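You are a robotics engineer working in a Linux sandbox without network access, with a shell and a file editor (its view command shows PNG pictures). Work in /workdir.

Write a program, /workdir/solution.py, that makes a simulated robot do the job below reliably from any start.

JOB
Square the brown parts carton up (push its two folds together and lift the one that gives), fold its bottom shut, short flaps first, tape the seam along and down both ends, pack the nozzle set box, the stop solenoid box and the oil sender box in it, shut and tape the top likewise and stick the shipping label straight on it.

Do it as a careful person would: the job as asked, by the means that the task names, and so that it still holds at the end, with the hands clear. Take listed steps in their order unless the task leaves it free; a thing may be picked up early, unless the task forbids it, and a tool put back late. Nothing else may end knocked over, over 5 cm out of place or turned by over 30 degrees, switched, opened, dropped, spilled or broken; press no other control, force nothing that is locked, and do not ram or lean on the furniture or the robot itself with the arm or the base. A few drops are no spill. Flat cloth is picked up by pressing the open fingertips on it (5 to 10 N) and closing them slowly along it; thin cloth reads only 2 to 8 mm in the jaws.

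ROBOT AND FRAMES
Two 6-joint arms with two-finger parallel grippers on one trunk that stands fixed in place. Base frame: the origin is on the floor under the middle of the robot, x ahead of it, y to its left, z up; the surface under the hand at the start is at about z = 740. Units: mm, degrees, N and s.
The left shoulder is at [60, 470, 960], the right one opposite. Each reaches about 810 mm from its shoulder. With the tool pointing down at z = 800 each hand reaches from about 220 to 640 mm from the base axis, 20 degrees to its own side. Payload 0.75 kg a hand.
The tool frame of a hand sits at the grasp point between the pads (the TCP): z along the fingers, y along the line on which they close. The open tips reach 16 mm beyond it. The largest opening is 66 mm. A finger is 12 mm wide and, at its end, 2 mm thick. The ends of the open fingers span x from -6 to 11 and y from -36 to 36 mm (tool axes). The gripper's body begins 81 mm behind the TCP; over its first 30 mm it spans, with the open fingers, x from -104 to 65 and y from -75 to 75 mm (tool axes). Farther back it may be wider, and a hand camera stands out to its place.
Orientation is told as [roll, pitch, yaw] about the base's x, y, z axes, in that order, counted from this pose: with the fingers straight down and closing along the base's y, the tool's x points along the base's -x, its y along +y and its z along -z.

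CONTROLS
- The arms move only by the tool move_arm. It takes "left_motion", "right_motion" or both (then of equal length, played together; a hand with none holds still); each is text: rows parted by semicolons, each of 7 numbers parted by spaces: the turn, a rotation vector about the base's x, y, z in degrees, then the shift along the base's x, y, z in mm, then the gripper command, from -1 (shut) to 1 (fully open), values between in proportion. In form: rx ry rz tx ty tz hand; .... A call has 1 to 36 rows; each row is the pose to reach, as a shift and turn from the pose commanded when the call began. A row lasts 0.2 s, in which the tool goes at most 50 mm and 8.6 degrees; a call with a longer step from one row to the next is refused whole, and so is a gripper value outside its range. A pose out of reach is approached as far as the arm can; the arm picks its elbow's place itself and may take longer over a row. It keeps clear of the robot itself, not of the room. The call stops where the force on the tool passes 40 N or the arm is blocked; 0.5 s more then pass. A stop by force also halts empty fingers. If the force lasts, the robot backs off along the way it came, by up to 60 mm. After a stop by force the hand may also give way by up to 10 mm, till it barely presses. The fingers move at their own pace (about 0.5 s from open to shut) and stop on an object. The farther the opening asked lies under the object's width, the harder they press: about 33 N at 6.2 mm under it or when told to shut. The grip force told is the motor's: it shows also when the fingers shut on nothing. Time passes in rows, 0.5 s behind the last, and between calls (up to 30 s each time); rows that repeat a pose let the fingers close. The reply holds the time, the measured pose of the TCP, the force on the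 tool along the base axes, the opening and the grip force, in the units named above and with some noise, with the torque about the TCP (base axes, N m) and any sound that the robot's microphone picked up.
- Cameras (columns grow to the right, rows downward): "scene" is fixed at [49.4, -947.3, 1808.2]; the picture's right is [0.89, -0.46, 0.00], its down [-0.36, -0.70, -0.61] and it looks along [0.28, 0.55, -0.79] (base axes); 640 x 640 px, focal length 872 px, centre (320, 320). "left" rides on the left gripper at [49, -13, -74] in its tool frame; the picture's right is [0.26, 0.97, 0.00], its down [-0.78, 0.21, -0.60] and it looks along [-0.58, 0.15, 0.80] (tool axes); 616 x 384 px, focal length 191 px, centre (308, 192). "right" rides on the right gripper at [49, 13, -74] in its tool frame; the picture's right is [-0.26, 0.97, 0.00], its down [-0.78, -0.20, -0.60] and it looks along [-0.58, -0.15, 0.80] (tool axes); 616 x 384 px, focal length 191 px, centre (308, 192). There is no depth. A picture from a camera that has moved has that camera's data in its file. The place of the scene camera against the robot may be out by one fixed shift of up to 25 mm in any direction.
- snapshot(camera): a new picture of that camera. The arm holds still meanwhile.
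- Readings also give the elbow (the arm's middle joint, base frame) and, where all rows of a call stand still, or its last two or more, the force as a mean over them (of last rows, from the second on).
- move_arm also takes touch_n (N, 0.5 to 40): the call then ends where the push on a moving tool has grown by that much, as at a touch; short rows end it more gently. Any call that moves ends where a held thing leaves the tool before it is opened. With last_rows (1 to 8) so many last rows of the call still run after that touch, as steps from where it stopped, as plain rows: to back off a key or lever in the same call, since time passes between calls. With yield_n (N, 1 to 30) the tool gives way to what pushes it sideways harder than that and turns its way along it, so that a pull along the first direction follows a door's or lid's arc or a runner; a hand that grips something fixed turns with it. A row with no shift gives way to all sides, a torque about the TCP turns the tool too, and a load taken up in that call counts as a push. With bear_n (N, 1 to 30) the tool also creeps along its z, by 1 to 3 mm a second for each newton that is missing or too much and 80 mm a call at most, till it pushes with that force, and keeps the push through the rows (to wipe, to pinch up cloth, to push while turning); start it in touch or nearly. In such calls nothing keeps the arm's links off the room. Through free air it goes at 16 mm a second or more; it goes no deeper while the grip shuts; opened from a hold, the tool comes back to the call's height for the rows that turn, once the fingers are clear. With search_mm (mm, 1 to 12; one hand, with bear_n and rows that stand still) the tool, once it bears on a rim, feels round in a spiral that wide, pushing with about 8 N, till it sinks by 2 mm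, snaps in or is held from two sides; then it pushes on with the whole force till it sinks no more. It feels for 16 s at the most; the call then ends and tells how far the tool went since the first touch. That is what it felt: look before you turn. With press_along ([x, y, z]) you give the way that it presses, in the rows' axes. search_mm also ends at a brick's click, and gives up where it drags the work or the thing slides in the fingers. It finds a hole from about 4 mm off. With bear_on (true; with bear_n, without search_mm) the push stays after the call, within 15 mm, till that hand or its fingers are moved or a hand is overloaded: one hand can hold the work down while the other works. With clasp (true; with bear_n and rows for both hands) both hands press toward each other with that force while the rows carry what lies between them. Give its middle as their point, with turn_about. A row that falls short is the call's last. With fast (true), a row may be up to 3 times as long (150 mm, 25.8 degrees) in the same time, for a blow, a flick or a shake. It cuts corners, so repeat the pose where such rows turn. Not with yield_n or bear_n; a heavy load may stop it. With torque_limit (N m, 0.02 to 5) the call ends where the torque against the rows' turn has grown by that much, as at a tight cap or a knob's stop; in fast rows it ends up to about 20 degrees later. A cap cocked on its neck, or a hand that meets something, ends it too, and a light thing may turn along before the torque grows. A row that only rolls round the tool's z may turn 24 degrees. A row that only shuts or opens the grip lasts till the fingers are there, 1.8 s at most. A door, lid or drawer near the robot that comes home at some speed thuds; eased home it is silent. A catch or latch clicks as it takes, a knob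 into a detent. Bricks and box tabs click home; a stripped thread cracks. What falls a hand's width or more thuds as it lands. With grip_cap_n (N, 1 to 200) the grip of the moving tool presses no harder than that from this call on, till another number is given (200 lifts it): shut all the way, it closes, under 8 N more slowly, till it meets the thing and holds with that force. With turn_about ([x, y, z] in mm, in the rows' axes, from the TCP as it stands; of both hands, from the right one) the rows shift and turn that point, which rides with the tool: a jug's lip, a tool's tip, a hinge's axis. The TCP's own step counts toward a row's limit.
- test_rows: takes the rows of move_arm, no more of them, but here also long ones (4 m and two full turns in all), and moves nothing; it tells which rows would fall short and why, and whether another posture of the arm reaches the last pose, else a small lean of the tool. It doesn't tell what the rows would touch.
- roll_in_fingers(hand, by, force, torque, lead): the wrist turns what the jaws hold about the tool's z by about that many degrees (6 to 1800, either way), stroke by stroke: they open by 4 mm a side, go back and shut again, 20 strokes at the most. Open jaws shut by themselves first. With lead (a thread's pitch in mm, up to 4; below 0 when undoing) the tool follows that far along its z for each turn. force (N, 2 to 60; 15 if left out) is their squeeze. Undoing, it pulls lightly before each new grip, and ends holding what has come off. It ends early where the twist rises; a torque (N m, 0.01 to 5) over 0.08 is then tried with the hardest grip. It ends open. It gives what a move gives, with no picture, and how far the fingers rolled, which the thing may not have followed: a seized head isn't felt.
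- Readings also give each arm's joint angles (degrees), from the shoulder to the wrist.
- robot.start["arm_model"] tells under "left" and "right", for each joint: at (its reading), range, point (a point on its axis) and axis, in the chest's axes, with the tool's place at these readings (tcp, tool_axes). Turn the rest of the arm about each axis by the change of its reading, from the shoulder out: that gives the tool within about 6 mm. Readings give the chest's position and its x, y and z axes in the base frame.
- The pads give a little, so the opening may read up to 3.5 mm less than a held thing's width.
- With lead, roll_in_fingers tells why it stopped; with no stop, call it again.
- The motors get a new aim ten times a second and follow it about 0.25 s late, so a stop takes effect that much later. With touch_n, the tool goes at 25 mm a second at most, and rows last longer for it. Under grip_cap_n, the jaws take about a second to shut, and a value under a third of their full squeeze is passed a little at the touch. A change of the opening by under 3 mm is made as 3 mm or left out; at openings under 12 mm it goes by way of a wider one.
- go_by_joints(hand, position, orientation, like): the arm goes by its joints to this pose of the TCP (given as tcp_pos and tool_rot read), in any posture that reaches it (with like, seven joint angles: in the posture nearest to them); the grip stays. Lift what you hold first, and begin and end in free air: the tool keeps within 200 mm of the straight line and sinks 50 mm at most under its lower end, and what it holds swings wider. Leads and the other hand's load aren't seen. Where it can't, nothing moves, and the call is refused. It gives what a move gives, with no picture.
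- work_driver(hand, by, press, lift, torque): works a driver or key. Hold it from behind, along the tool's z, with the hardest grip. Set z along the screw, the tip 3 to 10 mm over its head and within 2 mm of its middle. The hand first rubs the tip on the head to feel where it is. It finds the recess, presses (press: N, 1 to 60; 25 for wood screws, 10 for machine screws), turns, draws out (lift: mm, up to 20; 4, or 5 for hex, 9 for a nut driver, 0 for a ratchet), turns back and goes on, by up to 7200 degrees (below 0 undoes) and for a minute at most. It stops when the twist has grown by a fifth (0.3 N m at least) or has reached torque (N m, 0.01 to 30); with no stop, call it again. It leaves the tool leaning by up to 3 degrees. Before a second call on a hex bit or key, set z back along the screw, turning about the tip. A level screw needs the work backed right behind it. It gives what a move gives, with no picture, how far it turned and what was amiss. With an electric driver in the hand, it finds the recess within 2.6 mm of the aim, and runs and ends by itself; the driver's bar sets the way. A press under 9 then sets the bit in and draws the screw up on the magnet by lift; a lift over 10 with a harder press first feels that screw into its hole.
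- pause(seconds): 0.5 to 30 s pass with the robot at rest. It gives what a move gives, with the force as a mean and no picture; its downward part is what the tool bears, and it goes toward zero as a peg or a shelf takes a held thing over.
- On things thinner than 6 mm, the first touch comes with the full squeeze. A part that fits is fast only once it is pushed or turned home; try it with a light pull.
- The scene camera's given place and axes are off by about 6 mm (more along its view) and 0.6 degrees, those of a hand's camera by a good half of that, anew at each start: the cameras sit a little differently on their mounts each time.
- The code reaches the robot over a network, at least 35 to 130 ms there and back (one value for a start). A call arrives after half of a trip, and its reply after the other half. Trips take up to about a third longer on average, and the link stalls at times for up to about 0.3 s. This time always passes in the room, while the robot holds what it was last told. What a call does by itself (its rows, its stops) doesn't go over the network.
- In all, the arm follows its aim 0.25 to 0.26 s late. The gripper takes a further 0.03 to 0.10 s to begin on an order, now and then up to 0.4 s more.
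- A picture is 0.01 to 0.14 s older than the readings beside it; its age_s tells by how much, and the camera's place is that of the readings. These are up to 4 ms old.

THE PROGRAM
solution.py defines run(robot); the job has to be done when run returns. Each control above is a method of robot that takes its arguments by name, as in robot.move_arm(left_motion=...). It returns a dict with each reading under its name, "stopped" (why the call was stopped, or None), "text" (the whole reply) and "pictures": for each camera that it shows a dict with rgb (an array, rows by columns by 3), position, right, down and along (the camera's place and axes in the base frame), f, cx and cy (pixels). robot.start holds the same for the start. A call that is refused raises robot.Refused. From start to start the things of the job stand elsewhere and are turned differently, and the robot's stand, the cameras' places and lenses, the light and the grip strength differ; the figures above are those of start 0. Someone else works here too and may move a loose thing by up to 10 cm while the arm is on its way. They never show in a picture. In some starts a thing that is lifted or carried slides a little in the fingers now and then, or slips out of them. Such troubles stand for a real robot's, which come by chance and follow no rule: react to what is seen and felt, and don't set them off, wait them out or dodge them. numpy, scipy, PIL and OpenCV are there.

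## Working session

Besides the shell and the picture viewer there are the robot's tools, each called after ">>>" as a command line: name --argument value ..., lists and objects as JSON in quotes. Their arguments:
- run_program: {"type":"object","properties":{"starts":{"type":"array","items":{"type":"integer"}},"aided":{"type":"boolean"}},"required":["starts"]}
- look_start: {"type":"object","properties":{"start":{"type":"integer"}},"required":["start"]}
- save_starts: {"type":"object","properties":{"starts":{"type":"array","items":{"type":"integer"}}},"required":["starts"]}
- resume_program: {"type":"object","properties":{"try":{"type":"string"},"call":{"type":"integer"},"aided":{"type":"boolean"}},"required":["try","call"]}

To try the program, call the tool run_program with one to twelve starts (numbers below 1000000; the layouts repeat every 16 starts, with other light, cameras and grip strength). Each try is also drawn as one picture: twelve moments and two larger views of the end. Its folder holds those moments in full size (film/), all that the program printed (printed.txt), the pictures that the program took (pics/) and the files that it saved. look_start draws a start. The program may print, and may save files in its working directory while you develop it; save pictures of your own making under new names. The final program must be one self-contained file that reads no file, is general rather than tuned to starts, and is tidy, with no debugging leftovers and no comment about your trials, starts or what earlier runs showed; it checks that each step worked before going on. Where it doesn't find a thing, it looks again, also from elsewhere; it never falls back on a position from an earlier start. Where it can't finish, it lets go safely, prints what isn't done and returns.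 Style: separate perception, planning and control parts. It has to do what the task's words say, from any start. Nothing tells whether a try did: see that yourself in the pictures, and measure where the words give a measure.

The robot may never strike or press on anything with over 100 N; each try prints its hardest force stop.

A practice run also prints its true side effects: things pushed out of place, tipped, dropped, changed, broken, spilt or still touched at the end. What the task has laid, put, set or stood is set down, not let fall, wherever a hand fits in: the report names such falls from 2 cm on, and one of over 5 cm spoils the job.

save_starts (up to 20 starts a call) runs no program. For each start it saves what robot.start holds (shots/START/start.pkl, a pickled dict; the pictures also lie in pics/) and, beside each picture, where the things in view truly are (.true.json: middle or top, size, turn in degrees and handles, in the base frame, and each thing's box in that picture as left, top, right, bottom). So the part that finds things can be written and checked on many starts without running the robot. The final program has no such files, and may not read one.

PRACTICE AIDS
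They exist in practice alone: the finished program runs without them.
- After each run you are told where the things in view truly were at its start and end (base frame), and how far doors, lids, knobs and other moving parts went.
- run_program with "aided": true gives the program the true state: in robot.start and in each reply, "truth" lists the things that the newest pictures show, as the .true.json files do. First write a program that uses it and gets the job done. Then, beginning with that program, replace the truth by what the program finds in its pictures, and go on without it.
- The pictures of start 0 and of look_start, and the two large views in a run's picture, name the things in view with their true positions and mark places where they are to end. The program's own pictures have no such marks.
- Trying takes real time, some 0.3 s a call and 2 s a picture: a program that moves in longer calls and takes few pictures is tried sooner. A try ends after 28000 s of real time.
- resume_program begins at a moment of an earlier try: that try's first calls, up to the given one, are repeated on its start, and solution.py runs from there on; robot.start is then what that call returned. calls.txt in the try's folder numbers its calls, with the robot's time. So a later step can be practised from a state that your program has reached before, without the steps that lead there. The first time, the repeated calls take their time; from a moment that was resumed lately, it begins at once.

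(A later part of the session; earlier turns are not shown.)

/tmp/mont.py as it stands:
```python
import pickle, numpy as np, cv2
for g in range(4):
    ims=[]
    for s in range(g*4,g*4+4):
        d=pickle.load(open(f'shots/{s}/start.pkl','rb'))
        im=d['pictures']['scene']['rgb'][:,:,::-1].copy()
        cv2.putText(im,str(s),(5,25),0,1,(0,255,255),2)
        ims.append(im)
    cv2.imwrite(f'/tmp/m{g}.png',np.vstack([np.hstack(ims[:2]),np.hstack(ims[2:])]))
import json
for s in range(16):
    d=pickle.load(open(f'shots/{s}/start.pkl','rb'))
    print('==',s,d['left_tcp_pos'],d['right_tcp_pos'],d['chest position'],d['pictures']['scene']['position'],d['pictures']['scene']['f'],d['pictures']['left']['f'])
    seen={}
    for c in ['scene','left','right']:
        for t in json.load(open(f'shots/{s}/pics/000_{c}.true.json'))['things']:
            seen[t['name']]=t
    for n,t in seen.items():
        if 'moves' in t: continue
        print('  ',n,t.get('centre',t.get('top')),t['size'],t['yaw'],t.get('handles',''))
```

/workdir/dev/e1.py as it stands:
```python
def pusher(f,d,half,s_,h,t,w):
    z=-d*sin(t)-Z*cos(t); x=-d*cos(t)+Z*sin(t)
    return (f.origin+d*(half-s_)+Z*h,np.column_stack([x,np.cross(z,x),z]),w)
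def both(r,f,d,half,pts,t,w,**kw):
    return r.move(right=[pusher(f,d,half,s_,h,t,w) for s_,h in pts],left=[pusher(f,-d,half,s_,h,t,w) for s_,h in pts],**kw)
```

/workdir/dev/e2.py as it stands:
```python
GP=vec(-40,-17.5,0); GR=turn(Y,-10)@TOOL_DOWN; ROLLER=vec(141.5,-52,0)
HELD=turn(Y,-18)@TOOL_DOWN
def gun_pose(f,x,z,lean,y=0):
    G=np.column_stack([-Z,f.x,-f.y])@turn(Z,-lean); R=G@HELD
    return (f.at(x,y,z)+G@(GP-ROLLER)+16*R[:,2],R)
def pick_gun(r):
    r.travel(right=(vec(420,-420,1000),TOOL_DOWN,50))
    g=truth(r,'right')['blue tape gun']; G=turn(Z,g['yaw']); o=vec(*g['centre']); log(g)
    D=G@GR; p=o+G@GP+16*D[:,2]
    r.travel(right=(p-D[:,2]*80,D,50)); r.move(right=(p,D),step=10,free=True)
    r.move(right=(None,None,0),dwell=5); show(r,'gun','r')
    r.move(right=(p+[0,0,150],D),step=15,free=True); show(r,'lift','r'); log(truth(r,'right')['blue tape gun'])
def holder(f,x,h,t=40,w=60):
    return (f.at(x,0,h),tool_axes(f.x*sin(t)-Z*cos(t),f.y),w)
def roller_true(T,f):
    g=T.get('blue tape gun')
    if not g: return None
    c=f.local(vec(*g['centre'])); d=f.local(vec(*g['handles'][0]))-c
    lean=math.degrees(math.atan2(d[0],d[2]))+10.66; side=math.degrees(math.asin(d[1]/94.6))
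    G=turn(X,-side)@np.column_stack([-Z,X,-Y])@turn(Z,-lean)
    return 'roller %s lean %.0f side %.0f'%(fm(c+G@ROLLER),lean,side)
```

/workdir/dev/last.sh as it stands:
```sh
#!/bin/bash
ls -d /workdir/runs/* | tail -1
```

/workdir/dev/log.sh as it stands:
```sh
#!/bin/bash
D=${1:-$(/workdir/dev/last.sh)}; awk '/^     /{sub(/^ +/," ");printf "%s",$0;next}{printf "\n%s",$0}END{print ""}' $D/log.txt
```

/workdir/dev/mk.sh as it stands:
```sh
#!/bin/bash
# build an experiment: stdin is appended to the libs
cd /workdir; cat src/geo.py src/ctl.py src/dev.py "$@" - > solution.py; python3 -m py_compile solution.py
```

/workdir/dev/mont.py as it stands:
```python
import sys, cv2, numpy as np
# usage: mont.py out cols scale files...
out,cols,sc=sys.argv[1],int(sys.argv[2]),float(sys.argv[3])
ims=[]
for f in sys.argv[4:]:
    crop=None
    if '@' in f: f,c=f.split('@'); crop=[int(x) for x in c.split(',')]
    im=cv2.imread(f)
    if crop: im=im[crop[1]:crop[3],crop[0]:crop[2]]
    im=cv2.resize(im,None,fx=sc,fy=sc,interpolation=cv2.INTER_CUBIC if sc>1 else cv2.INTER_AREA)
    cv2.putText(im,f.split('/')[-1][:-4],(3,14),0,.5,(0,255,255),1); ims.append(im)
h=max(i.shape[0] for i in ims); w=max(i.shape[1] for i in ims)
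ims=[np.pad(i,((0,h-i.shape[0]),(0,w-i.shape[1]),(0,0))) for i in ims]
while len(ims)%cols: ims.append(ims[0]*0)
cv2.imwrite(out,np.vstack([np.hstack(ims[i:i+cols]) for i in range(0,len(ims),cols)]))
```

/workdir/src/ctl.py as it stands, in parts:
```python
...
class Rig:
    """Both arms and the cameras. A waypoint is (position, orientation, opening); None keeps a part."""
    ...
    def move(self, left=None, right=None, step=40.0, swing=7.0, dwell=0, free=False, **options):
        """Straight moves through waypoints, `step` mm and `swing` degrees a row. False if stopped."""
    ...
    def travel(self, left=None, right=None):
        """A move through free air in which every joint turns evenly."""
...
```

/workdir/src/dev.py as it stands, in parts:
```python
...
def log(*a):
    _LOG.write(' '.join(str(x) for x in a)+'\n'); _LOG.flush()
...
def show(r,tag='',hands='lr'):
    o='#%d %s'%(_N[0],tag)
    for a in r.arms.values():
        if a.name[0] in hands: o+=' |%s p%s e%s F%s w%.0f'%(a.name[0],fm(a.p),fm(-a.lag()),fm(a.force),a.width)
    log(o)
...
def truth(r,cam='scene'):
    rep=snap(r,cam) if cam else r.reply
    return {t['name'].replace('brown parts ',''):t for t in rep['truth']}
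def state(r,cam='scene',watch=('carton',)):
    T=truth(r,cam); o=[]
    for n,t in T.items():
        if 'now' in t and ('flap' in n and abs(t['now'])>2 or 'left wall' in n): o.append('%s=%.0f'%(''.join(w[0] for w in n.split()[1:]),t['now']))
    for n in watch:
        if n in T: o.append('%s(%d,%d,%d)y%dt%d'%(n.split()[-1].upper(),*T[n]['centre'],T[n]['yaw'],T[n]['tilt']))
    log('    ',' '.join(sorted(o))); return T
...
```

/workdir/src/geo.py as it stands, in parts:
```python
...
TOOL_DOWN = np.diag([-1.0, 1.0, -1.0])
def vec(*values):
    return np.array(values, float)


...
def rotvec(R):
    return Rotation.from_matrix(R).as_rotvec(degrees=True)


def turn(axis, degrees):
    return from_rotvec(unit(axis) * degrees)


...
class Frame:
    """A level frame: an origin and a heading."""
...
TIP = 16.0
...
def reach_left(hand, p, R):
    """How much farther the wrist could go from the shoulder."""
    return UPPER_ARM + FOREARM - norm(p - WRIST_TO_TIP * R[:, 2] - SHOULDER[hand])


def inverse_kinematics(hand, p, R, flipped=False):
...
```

View /tmp/m.png

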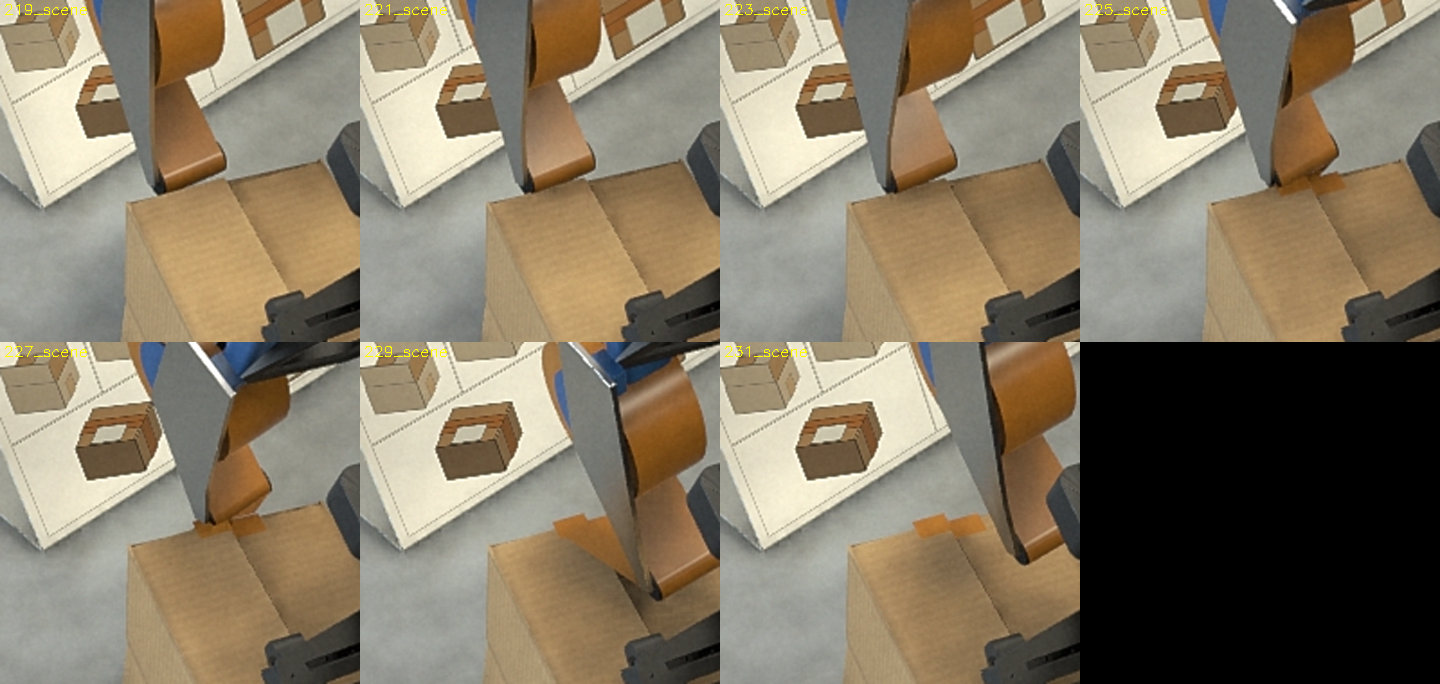

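```bash
cd /workdir; dev/mk.sh dev/e1.py dev/e2.py <<'EOF'
HELD=turn(Y,-38)@TOOL_DOWN
def run(robot):
    r=Rig(robot); w=Frame((358,-57,915),-12); r.right.opening=0
    r.left.command=(r.left.command[0]-[0,0,12],r.left.command[1])
    r.move(left=holder(w,-30,-14),step=6)
    G=lambda x,z,l=0:gun_pose(w,x-10,z+8,l)
    r.move(right=[G(145,40),G(90,40)],free=True)
    for pts in ([(90,8)],[(90,0)],[(70,0)],[(50,0)],[(30,-8)],[(10,-8)],[(10,25)],[(10,70)]):
        ok=r.move(right=[G(*p) for p in pts],step=5); show(r,pts[-1],'r'); T=state(r); log(roller_true(T,w))
EOF
```

```text
(no output)
```

>>> resume_program --try "037_start2" --call 171 --aided true

```text
start 2: the program ran to its end; ended at 266 s after 18 calls; force stops 0; side effects: pk carton back bottom is still touched; pk gun is still touched; picture: runs/042_start2/film.png
truly, at the start (base frame, mm): brown parts carton middle [390.0, -63.0, 742.0], turned -94.0 degrees; nozzle set box middle [224.0, 260.0, 756.0], turned 66.0 degrees; brown parts carton inside top [346.0, -60.0, 813.0], turned -94.0 degrees; stop solenoid box middle [317.0, 104.0, 762.0], turned -113.0 degrees; oil sender box middle [335.0, 281.0, 760.0], turned -20.0 degrees; shipping label middle [449.0, 228.0, 815.0], turned -58.0 degrees; label feeder middle [477.0, 245.0, 777.0], turned -58.0 degrees; brown parts carton left bottom flap middle [310.0, -28.0, 748.0], turned to 0.0 degrees (shut 90.0, open 0.0); brown parts carton front bottom flap middle [304.0, -57.0, 742.0], turned to 0.0 degrees (shut 90.0, open 0.0); brown parts carton back bottom flap middle [294.0, -197.0, 751.0], turned to 0.0 degrees (shut 90.0, open 0.0); brown parts carton left wall middle [393.0, -33.0, 748.0], turned to 2.0 degrees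 (shut 90.0, open 0.0); brown parts carton back wall middle [381.0, -203.0, 751.0], turned to 178.0 degrees (shut 90.0, open 0.0); brown parts carton left top flap middle [475.0, -39.0, 748.0], turned to 0.0 degrees (shut 90.0, open 0.0); brown parts carton front top flap middle [477.0, -70.0, 742.0], turned to 0.0 degrees (shut 90.0, open 0.0); brown parts carton back top flap middle [467.0, -209.0, 751.0], turned to 0.0 degrees (shut 90.0, open 0.0)
truly, at the end (base frame, mm): brown parts carton middle [375.0, 12.0, 861.0], turned 168.0 degrees; oil sender box middle [335.0, 281.0, 760.0], turned -20.0 degrees; shipping label middle [449.0, 228.0, 815.0], turned -58.0 degrees; brown parts carton right bottom flap middle [293.0, -45.0, 904.0], turned to 96.4 degrees (shut 90.0, open 0.0); brown parts carton back bottom flap middle [348.0, -93.0, 912.0], turned to 90.6 degrees (shut 90.0, open 0.0); brown parts carton front bottom flap middle [367.0, -23.0, 912.0], turned to 90.1 degrees (shut 90.0, open 0.0); blue tape gun middle [407.0, -69.0, 1129.0], turned -6.0 degrees; brown parts carton right wall middle [258.0, -37.0, 861.0], turned to 88.4 degrees (shut 90.0, open 0.0); brown parts carton back wall middle [341.0, -128.0, 861.0], turned to 91.6 degrees (shut 90.0, open 0.0); brown parts carton left bottom flap middle [423.0, -71.0, 905.0], turned to 94.9 degrees (shut 90.0, open 0.0); brown parts carton left wall middle [457.0, -80.0, 861.0], turned to 88.4 degrees (shut 90.0, open 0.0); brown parts carton right top flap middle [258.0, -37.0, 779.0], turned to -0.0 degrees (shut 90.0, open 0.0); brown parts carton front top flap middle [375.0, 12.0, 775.0], turned to -0.4 degrees (shut 90.0, open 0.0); label feeder middle [477.0, 245.0, 777.0], turned -58.0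 degrees; leaflet middle [701.0, -273.0, 873.0], turned -88.0 degrees
truly, parts that move: brown parts carton left bottom flap turns from 90 (shut) to 0 (open) degrees: 0 at the start, 0 to 94.9 on the way, 94.9 at the end; brown parts carton front bottom flap turns from 90 (shut) to 0 (open) degrees: 0 at the start, 0 to 90.2 on the way, 90.1 at the end; brown parts carton back bottom flap turns from 90 (shut) to 0 (open) degrees: 0 at the start, 0 to 90.6 on the way, 90.6 at the end; brown parts carton left wall turns from 90 (shut) to 0 (open) degrees: 2 at the start, 2 to 88.4 on the way, 88.4 at the end; brown parts carton back wall turns from 90 (shut) to 0 (open) degrees: 178 at the start, 91.6 to 178 on the way, 91.6 at the end; brown parts carton left top flap turns from 90 (shut) to 0 (open) degrees: 0 at the start, 0 to 0 on the way, -0 at the end; brown parts carton front top flap turns from 90 (shut) to 0 (open) degrees: 0 at the start, -0.4 to 1.4 on the way, -0.4 at the end; brown parts carton back top flap turns from 90 (shut) to 0 (open) degrees: 0 at the start, 0 to 0 on the way, 0 at the end
```

```bash
cd /workdir; dev/log.sh; D=$(dev/last.sh); python3 dev/mont.py /tmp/m.png 4 1.8 $(ls $D/pics/*scene.png | tail -8 | sed 's/$/@250,150,450,320/')
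```

```text
#3 (90, 8) |r p470,-70,1109 e-3,-2,6 F8,3,2 w22 CARTON(375,12,861)y168t90 bbf=91 fbf=88 lbf=95 lw=88 rbf=95
roller 87,-0,12 lean -3 side -1
  SND#5 ['heard: rip']
#5 (90, 0) |r p469,-69,1107 e-3,-1,13 F7,3,5 w22 CARTON(375,12,861)y168t90 bbf=91 fbf=90 lbf=95 lw=88 rbf=95
roller 84,2,10 lean -3 side -2
  SND#7 ['heard: rip']
#7 (70, 0) |r p451,-65,1107 e-2,-1,13 F7,3,4 w22 CARTON(375,12,861)y168t90 bbf=91 fbf=90 lbf=95 lw=88 rbf=96
roller 68,-0,11 lean -3 side -1
  SND#9 ['heard: rip']
#9 (50, 0) |r p432,-61,1107 e-2,-1,12 F7,3,3 w22 CARTON(375,12,861)y168t90 bbf=91 fbf=90 lbf=95 lw=88 rbf=96
roller 45,2,11 lean -3 side -2
  SND#11 ['heard: rip']
#11 (30, -8) |r p411,-57,1107 e-3,-1,21 F6,3,6 w22 CARTON(375,12,861)y168t90 bbf=91 fbf=90 lbf=95 lw=88 rbf=96
roller 26,3,11 lean -3 side -2
  SND#13 ['heard: rip']
#13 (10, -8) |r p392,-54,1107 e-2,-3,21 F6,2,7 w22 CARTON(375,12,861)y168t90 bbf=91 fbf=90 lbf=95 lw=88 rbf=96
roller 9,3,11 lean -4 side -2
#15 (10, 25) |r p389,-54,1133 e-5,-2,14 F-4,-3,-8 w22 CARTON(375,12,861)y168t90 bbf=91 fbf=90 lbf=95 lw=88 rbf=96
roller 7,-1,36 lean -4 side -1
#17 (10, 70) |r p391,-51,1166 e-3,0,1 F-6,-5,-8 w22 CARTON(375,12,861)y168t90 bbf=91 fbf=90 lbf=95 lw=88 rbf=96
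roller 6,-1,70 lean -3 side -0
```

View /tmp/m.png

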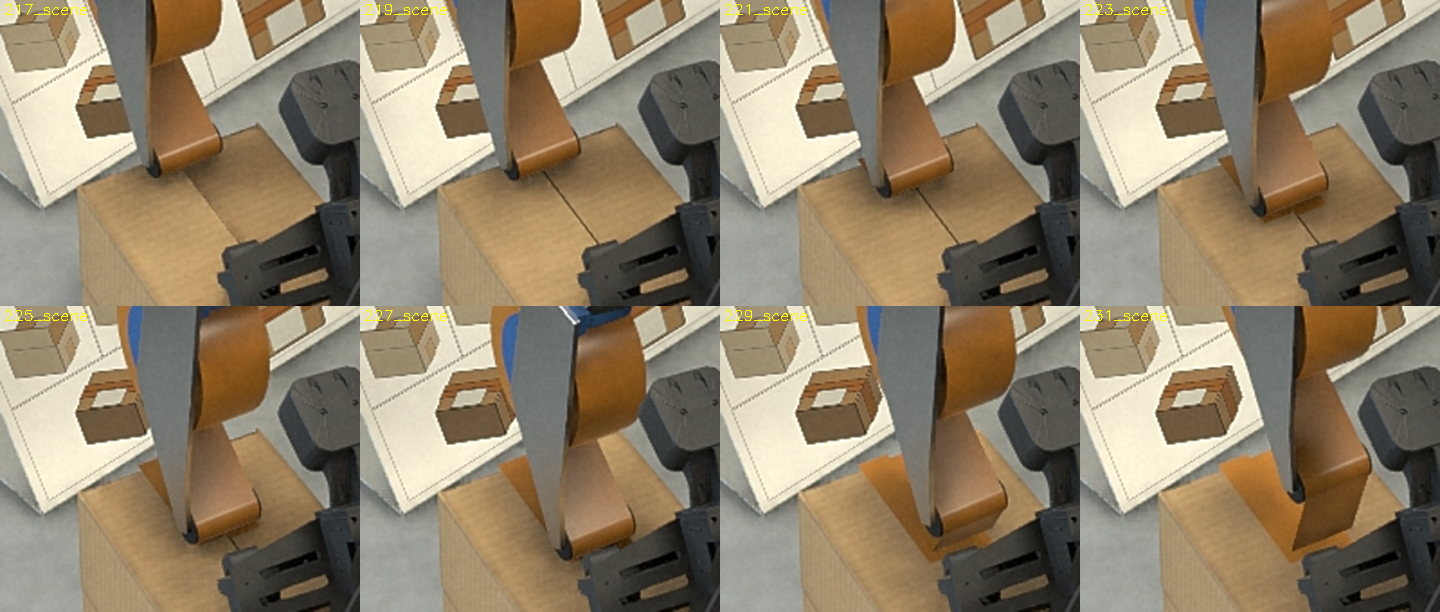

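```bash
cd /workdir; dev/mk.sh dev/e1.py dev/e2.py <<'EOF'
HELD=turn(Y,-38)@TOOL_DOWN
def run(robot):
    r=Rig(robot); w=Frame((358,-57,915),-12); r.right.opening=0
    r.left.command=(r.left.command[0]-[0,0,12],r.left.command[1])
    r.move(left=holder(w,-30,-14),step=6); log(r.reply['right_finger_force'])
    G=lambda x,z,l=22:gun_pose(w,x-10,z+8,l)
    r.move(right=[G(135,-65)],free=True)
    for pts in ([(115,-65)],[(105,-65)],[(95,-65)],[(85,-65)],[(75,-65)],[(65,-65)],[(65,-45)],[(65,-25)],[(140,-25)]):
        ok=r.move(right=[G(*p) for p in pts],step=5); show(r,pts[-1],'r'); T=state(r); log(roller_true(T,w),r.reply.get('right_finger_force'))
    r.move(right=gun_pose(w,130,40,0)); state(r)
EOF
```

```text
(no output)
```

>>> resume_program --try "037_start2" --call 171 --aided true

```text
start 2: the program ran to its end; ended at 268 s after 22 calls; force stops 1, the hardest at 40 N; side effects: pk carton back bottom is still touched; pk carton front bottom is still touched; pk gun is still touched; picture: runs/043_start2/film.png
truly, at the start (base frame, mm): brown parts carton middle [390.0, -63.0, 742.0], turned -94.0 degrees; nozzle set box middle [224.0, 260.0, 756.0], turned 66.0 degrees; brown parts carton inside top [346.0, -60.0, 813.0], turned -94.0 degrees; stop solenoid box middle [317.0, 104.0, 762.0], turned -113.0 degrees; oil sender box middle [335.0, 281.0, 760.0], turned -20.0 degrees; shipping label middle [449.0, 228.0, 815.0], turned -58.0 degrees; label feeder middle [477.0, 245.0, 777.0], turned -58.0 degrees; brown parts carton left bottom flap middle [310.0, -28.0, 748.0], turned to 0.0 degrees (shut 90.0, open 0.0); brown parts carton front bottom flap middle [304.0, -57.0, 742.0], turned to 0.0 degrees (shut 90.0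, open 0.0); brown parts carton back bottom flap middle [294.0, -197.0, 751.0], turned to 0.0 degrees (shut 90.0, open 0.0); brown parts carton left wall middle [393.0, -33.0, 748.0], turned to 2.0 degrees (shut 90.0, open 0.0); brown parts carton back wall middle [381.0, -203.0, 751.0], turned to 178.0 degrees (shut 90.0, open 0.0); brown parts carton left top flap middle [475.0, -39.0, 748.0], turned to 0.0 degrees (shut 90.0, open 0.0); brown parts carton front top flap middle [477.0, -70.0, 742.0], turned to 0.0 degrees (shut 90.0, open 0.0); brown parts carton back top flap middle [467.0, -209.0, 751.0], turned to 0.0 degrees (shut 90.0, open 0.0)
truly, at the end (base frame, mm): brown parts carton middle [375.0, 11.0, 861.0], turned 168.0 degrees; oil sender box middle [335.0, 281.0, 760.0], turned -20.0 degrees; shipping label middle [449.0, 228.0, 815.0], turned -58.0 degrees; brown parts carton right bottom flap middle [293.0, -46.0, 905.0], turned to 95.4 degrees (shut 90.0, open 0.0); brown parts carton back bottom flap middle [348.0, -94.0, 913.0], turned to 89.1 degrees (shut 90.0, open 0.0); brown parts carton front bottom flap middle [367.0, -24.0, 915.0], turned to 85.3 degrees (shut 90.0, open 0.0); blue tape gun middle [573.0, -103.0, 915.0], turned -178.0 degrees; brown parts carton right wall middle [258.0, -37.0, 861.0], turned to 88.3 degrees (shut 90.0, open 0.0); brown parts carton back wall middle [341.0, -129.0, 861.0], turned to 91.7 degrees (shut 90.0, open 0.0); brown parts carton left bottom flap middle [423.0, -72.0, 905.0], turned to 94.9 degrees (shut 90.0, open 0.0); brown parts carton left wall middle [457.0, -81.0, 861.0], turned to 88.3 degrees (shut 90.0, open 0.0); brown parts carton right top flap middle [258.0, -37.0, 779.0], turned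 to -0.0 degrees (shut 90.0, open 0.0); brown parts carton back top flap middle [341.0, -127.0, 775.0], turned to 2.8 degrees (shut 90.0, open 0.0); brown parts carton front top flap middle [375.0, 11.0, 775.0], turned to -0.4 degrees (shut 90.0, open 0.0); brown parts carton left top flap middle [457.0, -80.0, 779.0], turned to 0.4 degrees (shut 90.0, open 0.0); leaflet middle [701.0, -273.0, 873.0], turned -88.0 degrees
truly, parts that move: brown parts carton left bottom flap turns from 90 (shut) to 0 (open) degrees: 0 at the start, 0 to 94.9 on the way, 94.9 at the end; brown parts carton front bottom flap turns from 90 (shut) to 0 (open) degrees: 0 at the start, 0 to 87 on the way, 85.3 at the end; brown parts carton back bottom flap turns from 90 (shut) to 0 (open) degrees: 0 at the start, 0 to 90.6 on the way, 89.1 at the end; brown parts carton left wall turns from 90 (shut) to 0 (open) degrees: 2 at the start, 2 to 88.4 on the way, 88.3 at the end; brown parts carton back wall turns from 90 (shut) to 0 (open) degrees: 178 at the start, 91.6 to 178 on the way, 91.7 at the end; brown parts carton left top flap turns from 90 (shut) to 0 (open) degrees: 0 at the start, 0 to 0.4 on the way, 0.4 at the end; brown parts carton front top flap turns from 90 (shut) to 0 (open) degrees: 0 at the start, -0.4 to 1.4 on the way, -0.4 at the end; brown parts carton back top flap turns from 90 (shut) to 0 (open) degrees: 0 at the start, 0 to 2.8 on the way, 2.8 at the end
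```

```bash
cd /workdir; dev/log.sh | cut -c1-130
```

```text
27.8
#3 (115, -65) |r p561,-89,1000 e4,-2,-4 F5,1,-6 w22 CARTON(375,12,861)y168t90 bbf=91 fbf=87 lbf=95 lw=88 rbf=95
roller 113,-1,-75 lean 19 side -1 None
#5 (105, -65) |r p555,-89,1003 e8,-5,-2 F15,3,-3 w22 CARTON(375,12,861)y168t90 bbf=91 fbf=87 lbf=95 lw=88 rbf=95
roller 115,-3,-77 lean 16 side -1 None
#7 (95, -65) |r p546,-89,1004 e8,-7,-1 F16,3,-2 w22 CARTON(375,12,861)y168t90 bbf=91 fbf=87 lbf=95 lw=88 rbf=95
roller 114,-5,-81 lean 13 side -1 None
#9 (85, -65) |r p536,-87,1005 e8,-7,1 F16,3,-3 w23 CARTON(375,12,861)y168t90 bbf=91 fbf=87 lbf=95 lw=88 rbf=95
roller 114,-3,-84 lean 10 side -1 None
#11 (75, -65) |r p528,-86,1006 e10,-8,2 F16,3,-3 w24 CARTON(375,12,861)y168t90 bbf=91 fbf=87 lbf=95 lw=88 rbf=95
roller 114,-5,-86 lean 8 side -1 None
#13 (65, -65) |r p520,-84,1005 e11,-8,1 F15,3,-4 w25 CARTON(375,12,861)y168t90 bbf=91 fbf=87 lbf=95 lw=88 rbf=95
roller 113,-5,-90 lean 5 side -1 None
#15 (65, -45) |r p518,-83,1021 e10,-7,-3 F5,-2,-9 w25 CARTON(375,12,861)y168t90 bbf=91 fbf=87 lbf=95 lw=88 rbf=95
roller 115,-6,-74 lean 5 side -0 None
#17 (65, -25) |r p518,-83,1044 e9,-6,-0 F4,-2,-8 w25 CARTON(374,12,861)y168t90 bbf=91 fbf=87 lbf=95 lw=88 rbf=95
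roller 113,-8,-50 lean 5 side 1 None
  IKWARN#18 right [ 21.  51.  27.  52.  84. 137.] 5
#19 (140, -25) |r p581,-93,1042 e-1,-2,-2 F-5,-1,-4 w22 CARTON(375,12,861)y168t90 bbf=91 fbf=87 lbf=95 lw=88 rbf=95
roller 136,3,-41 lean 18 side -2 None
  STOP#21 stopped in row 3 (right hand): the force on the tool passed its limit  [] CARTON(375,11,861)y168t90 bbf=89 fbf=85 lbf=95
```

```bash
cd /workdir; D=$(dev/last.sh); python3 dev/mont.py /tmp/m.png 3 1.0 $(ls $D/pics/*scene.png | tail -3 | sed 's/$/@150,0,600,400/'); tail -3 $D/calls.txt
```

```text
191 266.5 s snapshot
192 267.6 s move_arm
193 267.7 s snapshot
```

View /tmp/m.png

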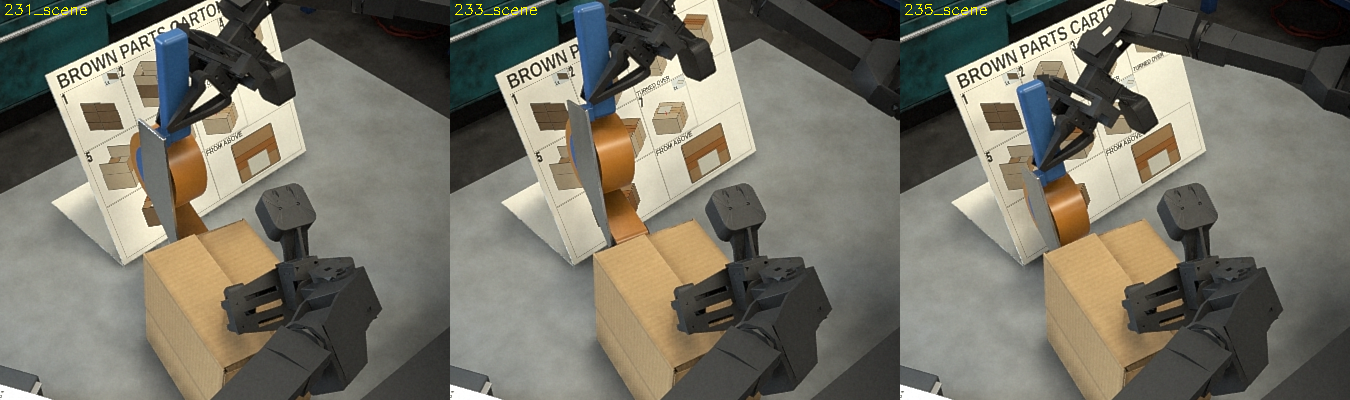

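```bash
cd /workdir; dev/mk.sh dev/e1.py dev/e2.py <<'EOF'
HELD=turn(Y,-38)@TOOL_DOWN
def run(robot):
    r=Rig(robot); w=Frame((358,-57,915),-12); r.right.opening=0
    r.left.command=(r.left.command[0]-[0,0,12],r.left.command[1])
    r.move(left=holder(w,-30,-18),step=6)
    G=lambda x,z,l=15:gun_pose(w,x-10,z+8,l)
    r.move(right=[G(128,-25)],free=True)
    for pts,st in (([(105,-25)],5),([(90,-25)],5),([(70,-25)],5),([(70,-10)],5),([(70,-30)],5),([(130,-30)],20),([(90,-30)],20),([(130,-30)],20),([(90,-30)],40),([(130,-30)],20)):
        ok=r.move(right=[G(*p) for p in pts],step=st); show(r,pts[-1],'r'); T=truth(r); log('     ',roller_true(T,w))
    r.move(right=gun_pose(w,120,40,0),step=10); state(r)
EOF
```

```text
(no output)
```

>>> resume_program --try "037_start2" --call 171 --aided true

```text
start 2: the program ran to its end; ended at 268 s after 24 calls; force stops 0; side effects: pk carton back bottom is still touched; pk carton front bottom is still touched; pk gun is still touched; picture: runs/044_start2/film.png
truly, at the start (base frame, mm): brown parts carton middle [390.0, -63.0, 742.0], turned -94.0 degrees; nozzle set box middle [224.0, 260.0, 756.0], turned 66.0 degrees; brown parts carton inside top [346.0, -60.0, 813.0], turned -94.0 degrees; stop solenoid box middle [317.0, 104.0, 762.0], turned -113.0 degrees; oil sender box middle [335.0, 281.0, 760.0], turned -20.0 degrees; shipping label middle [449.0, 228.0, 815.0], turned -58.0 degrees; label feeder middle [477.0, 245.0, 777.0], turned -58.0 degrees; brown parts carton left bottom flap middle [310.0, -28.0, 748.0], turned to 0.0 degrees (shut 90.0, open 0.0); brown parts carton front bottom flap middle [304.0, -57.0, 742.0], turned to 0.0 degrees (shut 90.0, open 0.0); brown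 parts carton back bottom flap middle [294.0, -197.0, 751.0], turned to 0.0 degrees (shut 90.0, open 0.0); brown parts carton left wall middle [393.0, -33.0, 748.0], turned to 2.0 degrees (shut 90.0, open 0.0); brown parts carton back wall middle [381.0, -203.0, 751.0], turned to 178.0 degrees (shut 90.0, open 0.0); brown parts carton left top flap middle [475.0, -39.0, 748.0], turned to 0.0 degrees (shut 90.0, open 0.0); brown parts carton front top flap middle [477.0, -70.0, 742.0], turned to 0.0 degrees (shut 90.0, open 0.0); brown parts carton back top flap middle [467.0, -209.0, 751.0], turned to 0.0 degrees (shut 90.0, open 0.0)
truly, at the end (base frame, mm): brown parts carton middle [374.0, 10.0, 861.0], turned 168.0 degrees; oil sender box middle [335.0, 281.0, 760.0], turned -20.0 degrees; shipping label middle [449.0, 228.0, 815.0], turned -58.0 degrees; brown parts carton right bottom flap middle [292.0, -46.0, 905.0], turned to 95.4 degrees (shut 90.0, open 0.0); brown parts carton back bottom flap middle [348.0, -94.0, 912.0], turned to 90.6 degrees (shut 90.0, open 0.0); brown parts carton front bottom flap middle [367.0, -24.0, 914.0], turned to 87.6 degrees (shut 90.0, open 0.0); blue tape gun middle [530.0, -90.0, 1081.0], turned 22.0 degrees; brown parts carton right wall middle [258.0, -38.0, 861.0], turned to 88.4 degrees (shut 90.0, open 0.0); brown parts carton back wall middle [340.0, -129.0, 861.0], turned to 91.6 degrees (shut 90.0, open 0.0); brown parts carton left bottom flap middle [422.0, -73.0, 905.0], turned to 94.9 degrees (shut 90.0, open 0.0); brown parts carton left wall middle [457.0, -81.0, 861.0], turned to 88.4 degrees (shut 90.0, open 0.0); brown parts carton right top flap middle [258.0, -38.0, 779.0], turned to -0.0 degrees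 (shut 90.0, open 0.0); brown parts carton front top flap middle [374.0, 11.0, 775.0], turned to -1.2 degrees (shut 90.0, open 0.0); brown parts carton left top flap middle [457.0, -81.0, 779.0], turned to -0.0 degrees (shut 90.0, open 0.0); label feeder middle [477.0, 245.0, 777.0], turned -58.0 degrees; leaflet middle [701.0, -273.0, 873.0], turned -88.0 degrees
truly, parts that move: brown parts carton left bottom flap turns from 90 (shut) to 0 (open) degrees: 0 at the start, 0 to 94.9 on the way, 94.9 at the end; brown parts carton front bottom flap turns from 90 (shut) to 0 (open) degrees: 0 at the start, 0 to 87.6 on the way, 87.6 at the end; brown parts carton back bottom flap turns from 90 (shut) to 0 (open) degrees: 0 at the start, 0 to 90.6 on the way, 90.6 at the end; brown parts carton left wall turns from 90 (shut) to 0 (open) degrees: 2 at the start, 2 to 88.4 on the way, 88.4 at the end; brown parts carton back wall turns from 90 (shut) to 0 (open) degrees: 178 at the start, 91.6 to 178 on the way, 91.6 at the end; brown parts carton left top flap turns from 90 (shut) to 0 (open) degrees: 0 at the start, 0 to 0 on the way, -0 at the end; brown parts carton front top flap turns from 90 (shut) to 0 (open) degrees: 0 at the start, -1.2 to 1.4 on the way, -1.2 at the end; brown parts carton back top flap turns from 90 (shut) to 0 (open) degrees: 0 at the start, 0 to 0 on the way, 0 at the end
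```

```bash
cd /workdir; dev/log.sh | cut -c1-130
```

```text
#3 (105, -25) |r p536,-86,1051 e7,-5,-4 F14,4,-2 w22 roller 114,-5,-36 lean 10 side -0
  SND#5 ['heard: rip']
#5 (90, -25) |r p523,-84,1054 e8,-7,-1 F14,3,-2 w22 roller 114,-5,-38 lean 6 side -0
  SND#7 ['heard: rip']
#7 (70, -25) |r p505,-82,1054 e10,-9,-1 F15,3,-2 w24 roller 114,-8,-43 lean 0 side -0
  SND#9 ['heard: rip']
#9 (70, -10) |r p504,-81,1072 e8,-8,2 F5,-1,-8 w24 roller 115,-4,-26 lean -0 side -1
  SND#11 ['heard: rip']
#11 (70, -30) |r p503,-81,1051 e8,-7,1 F9,0,-1 w24 roller 114,-6,-47 lean -0 side -0
#13 (130, -30) |r p554,-88,1049 e0,-2,-1 F-11,-5,-7 w22 roller 129,-0,-40 lean 11 side -1
#15 (90, -30) |r p524,-85,1049 e9,-8,-1 F14,3,-2 w22 roller 115,-3,-47 lean 5 side -2
#17 (130, -30) |r p553,-88,1049 e-1,-2,-1 F-10,-4,-8 w22 roller 129,2,-42 lean 10 side -2
#19 (90, -30) |r p522,-85,1048 e7,-7,-2 F13,3,-1 w22 roller 113,-1,-49 lean 6 side -2
#21 (130, -30) |r p554,-86,1050 e-0,-1,-0 F-10,-5,-8 w22 roller 130,7,-43 lean 10 side -3 CARTON(374,10,861)y168t90 bbf=91 fbf=88 
```

```bash
cd /workdir; cat > dev/e3.py <<'EOF'
def test(r,hand,poses):
    p0,R0=r.arms[hand].command
    rows=';'.join(' '.join('%.2f'%v for v in (*rotvec(R@R0.T),*(p-p0-TIP*(R-R0)[:,2]),-1)) for p,R in poses)
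    try: t=r.robot.test_rows(**{hand+'_motion':rows})['text']
    except r.robot.Refused as e: t='REFUSED '+str(e)
    return t
EOF
dev/mk.sh dev/e1.py dev/e2.py dev/e3.py <<'EOF'
HELD=turn(Y,-38)@TOOL_DOWN
def run(robot):
    r=Rig(robot); r.right.opening=0
    r.move(left=(r.left.p+[0,0,80],None),step=10); r.travel(left=(vec(380,400,1050),TOOL_DOWN,60))
    for c,yaw in (((380,-100),-15),((380,-100),-30),((380,-100),-45),((420,-110),-30),((420,-110),-45),((420,-110),-55)):
      for top in (915,851):
        w=Frame((*c,top),yaw)
        P=[gun_pose(w,120,40,0),gun_pose(w,0,20,-20),gun_pose(w,-100,20,-45),gun_pose(w,-105,-45,-50),gun_pose(w,-105,-45,-60),gun_pose(w,-105,-45,-70),gun_pose(w,-105,-45,-80),gun_pose(w,-105,-45,-90)]
        p,R=P[6]
        log(c,yaw,top,'wrist80',(p-216*R[:,2]).round(),inverse_kinematics('right',p,R).round(),round(reach_left('right',p,R)),test(r,'right',P)[:230].replace('\n',' '))
EOF
```

```text
(no output)
```

>>> resume_program --try "037_start2" --call 171 --aided true

```text
start 2: the program ran to its end; ended at 256 s after 14 calls; force stops 0; side effects: pk gun is still touched; pk gun does not stay where it was left; picture: runs/045_start2/film.png
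truly, at the start (base frame, mm): brown parts carton middle [390.0, -63.0, 742.0], turned -94.0 degrees; nozzle set box middle [224.0, 260.0, 756.0], turned 66.0 degrees; brown parts carton inside top [346.0, -60.0, 813.0], turned -94.0 degrees; stop solenoid box middle [317.0, 104.0, 762.0], turned -113.0 degrees; oil sender box middle [335.0, 281.0, 760.0], turned -20.0 degrees; shipping label middle [449.0, 228.0, 815.0], turned -58.0 degrees; label feeder middle [477.0, 245.0, 777.0], turned -58.0 degrees; brown parts carton left bottom flap middle [310.0, -28.0, 748.0], turned to 0.0 degrees (shut 90.0, open 0.0); brown parts carton front bottom flap middle [304.0, -57.0, 742.0], turned to 0.0 degrees (shut 90.0, open 0.0); brown parts carton back bottom flap middle [294.0, -197.0, 751.0], turned to 0.0 degrees (shut 90.0, open 0.0); brown parts carton left wall middle [393.0, -33.0, 748.0], turned to 2.0 degrees (shut 90.0, open 0.0); brown parts carton back wall middle [381.0, -203.0, 751.0], turned to 178.0 degrees (shut 90.0, open 0.0); brown parts carton left top flap middle [475.0, -39.0, 748.0], turned to 0.0 degrees (shut 90.0, open 0.0); brown parts carton front top flap middle [477.0, -70.0, 742.0], turned to 0.0 degrees (shut 90.0, open 0.0); brown parts carton back top flap middle [467.0, -209.0, 751.0], turned to 0.0 degrees (shut 90.0, open 0.0)
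truly, at the end (base frame, mm): brown parts carton middle [375.0, 16.0, 861.0], turned 168.0 degrees; nozzle set box middle [224.0, 260.0, 756.0], turned 66.0 degrees; stop solenoid box middle [315.0, 127.0, 762.0], turned -112.0 degrees; oil sender box middle [335.0, 281.0, 760.0], turned -20.0 degrees; shipping label middle [449.0, 228.0, 815.0], turned -58.0 degrees; blue tape gun middle [541.0, -80.0, 995.0], turned 71.0 degrees; brown parts carton left bottom flap middle [423.0, -67.0, 905.0], turned to 94.9 degrees (shut 90.0, open 0.0); brown parts carton left wall middle [457.0, -75.0, 861.0], turned to 88.1 degrees (shut 90.0, open 0.0); brown parts carton front bottom flap middle [370.0, -10.0, 936.0], turned to 47.6 degrees (shut 90.0, open 0.0); brown parts carton back bottom flap middle [346.0, -98.0, 936.0], turned to 47.4 degrees (shut 90.0, open 0.0); brown parts carton back wall middle [341.0, -124.0, 861.0], turned to 91.9 degrees (shut 90.0, open 0.0); brown parts carton right bottom flap middle [293.0, -41.0, 905.0], turned to 95.3 degrees (shut 90.0, open 0.0); brown parts carton left top flap middle [457.0, -75.0, 779.0], turned to -0.0 degrees (shut 90.0, open 0.0); brown parts carton front top flap middle [375.0, 15.0, 775.0], turned to 1.5 degrees (shut 90.0, open 0.0); brown parts carton right wall middle [258.0, -33.0, 861.0], turned to 88.1 degrees (shut 90.0, open 0.0); brown parts carton back top flap middle [341.0, -124.0, 775.0], turned to 0.1 degrees (shut 90.0, open 0.0)
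truly, parts that move: brown parts carton left bottom flap turns from 90 (shut) to 0 (open) degrees: 0 at the start, 0 to 94.9 on the way, 94.9 at the end; brown parts carton front bottom flap turns from 90 (shut) to 0 (open) degrees: 0 at the start, 0 to 79.6 on the way, 47.6 at the end; brown parts carton back bottom flap turns from 90 (shut) to 0 (open) degrees: 0 at the start, 0 to 81 on the way, 47.4 at the end; brown parts carton left wall turns from 90 (shut) to 0 (open) degrees: 2 at the start, 2 to 88.4 on the way, 88.1 at the end; brown parts carton back wall turns from 90 (shut) to 0 (open) degrees: 178 at the start, 91.6 to 178 on the way, 91.9 at the end; brown parts carton left top flap turns from 90 (shut) to 0 (open) degrees: 0 at the start, 0 to 0 on the way, -0 at the end; brown parts carton front top flap turns from 90 (shut) to 0 (open) degrees: 0 at the start, 0 to 1.5 on the way, 1.5 at the end; brown parts carton back top flap turns from 90 (shut) to 0 (open) degrees: 0 at the start, 0 to 0.1 on the way, 0.1 at the end
```

```bash
cd /workdir; dev/log.sh
```

```text
(380, -100) -15 915 wrist80 [ -46. -149.  957.] [ 108.   24.  123. -103.   75. -114.] 268 right hand would fall short: row 3, 4, 5, 6, 7, 8 (row 3: joint 6 at its end (1 is at the shoulder); short by 101.0 mm and 15.0 degrees; no clear posture reaches the last pose from here; it does with the tool turned by [-9.0, 12.0
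(380, -100) -15 851 wrist80 [ -46. -149.  893.] [ 108.   35.  122. -105.   77. -104.] 261 right hand would fall short: row 3, 4, 5, 6, 7, 8 (row 3: joint 6 at its end (1 is at the shoulder); short by 121.0 mm and 18.0 degrees; no clear posture reaches the last pose from here)
(380, -100) -30 915 wrist80 [-44. -37. 957.] [ 104.   37.   97.  -92.   79. -129.] 160 right hand would fall short: row 2, 3, 4, 5, 6, 7, 8 (row 2: joint 6 at its end (1 is at the shoulder); short by 6.0 mm and 1.0 degrees; no clear posture reaches the last pose from here; it does with the tool turned by [-6.0, 14.0
(380, -100) -30 851 wrist80 [-44. -37. 893.] [ 104.   46.   95.  -93.   80. -121.] 155 right hand would fall short: row 2, 3, 4, 5, 6, 7, 8 (row 2: joint 6 at its end (1 is at the shoulder); short by 19.0 mm and 2.0 degrees; no clear posture reaches the last pose from here)
(380, -100) -45 915 wrist80 [-14.  71. 957.] [  98.   54.   63.  -84.   88. -146.] 60 right hand would fall short: row 2, 3, 4, 5, 6, 7, 8 (row 2: joint 6 at its end (1 is at the shoulder); short by 103.0 mm and 11.0 degrees; no clear posture reaches the last pose from here; it does with the tool turned by [-2.0, 1
(380, -100) -45 851 wrist80 [-14.  71. 893.] [  98.   61.   61.  -85.   87. -140.] 56 right hand would fall short: row 2, 3, 4, 5, 6, 7, 8 (row 2: joint 6 at its end (1 is at the shoulder); short by 106.0 mm and 12.0 degrees; no clear posture reaches the last pose from here)
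(420, -110) -30 915 wrist80 [ -4. -47. 957.] [  99.   35.  101.  -96.   76. -126.] 178 right hand would fall short: row 3, 4, 5, 6, 7, 8 (row 3: joint 6 at its end (1 is at the shoulder); short by 156.0 mm and 22.0 degrees; no clear posture reaches the last pose from here; it does with the tool turned by [-6.0, 14.0
(420, -110) -30 851 wrist80 [ -4. -47. 893.] [  99.   44.  100.  -98.   77. -118.] 173 right hand would fall short: row 3, 4, 5, 6, 7, 8 (row 3: joint 6 at its end (1 is at the shoulder); short by 172.0 mm and 24.0 degrees; no clear posture reaches the last pose from here)
(420, -110) -45 915 wrist80 [ 26.  61. 957.] [  94.   51.   69.  -86.   84. -143.] 74 right hand would fall short: row 2, 3, 4, 5, 6, 7, 8 (row 2: joint 6 at its end (1 is at the shoulder); short by 77.0 mm and 8.0 degrees; no clear posture reaches the last pose from here; it does with the tool turned by [-2.0, 15.
(420, -110) -45 851 wrist80 [ 26.  61. 893.] [  94.   58.   67.  -87.   83. -137.] 70 right hand would fall short: row 2, 3, 4, 5, 6, 7, 8 (row 2: joint 6 at its end (1 is at the shoulder); short by 83.0 mm and 9.0 degrees; no clear posture reaches the last pose from here)
(420, -110) -55 915 wrist80 [ 62. 126. 957.] [  90.   69.   32.  -84.   91. -161.] 9 right hand would fall short: row 2, 3, 4, 5, 6, 7, 8 (row 2: joint 6 at its end (1 is at the shoulder); short by 145.0 mm and 16.0 degrees; no clear posture reaches the last pose from here; it does with the tool turned by [1.0, 21
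(420, -110) -55 851 wrist80 [ 62. 126. 893.] [  90.   77.   27.  -83.   91. -158.] 6 right hand would fall short: row 2, 3, 4, 5, 6, 7, 8 (row 2: joint 6 at its end (1 is at the shoulder); short by 146.0 mm and 16.0 degrees; no clear posture reaches the last pose from here)
```

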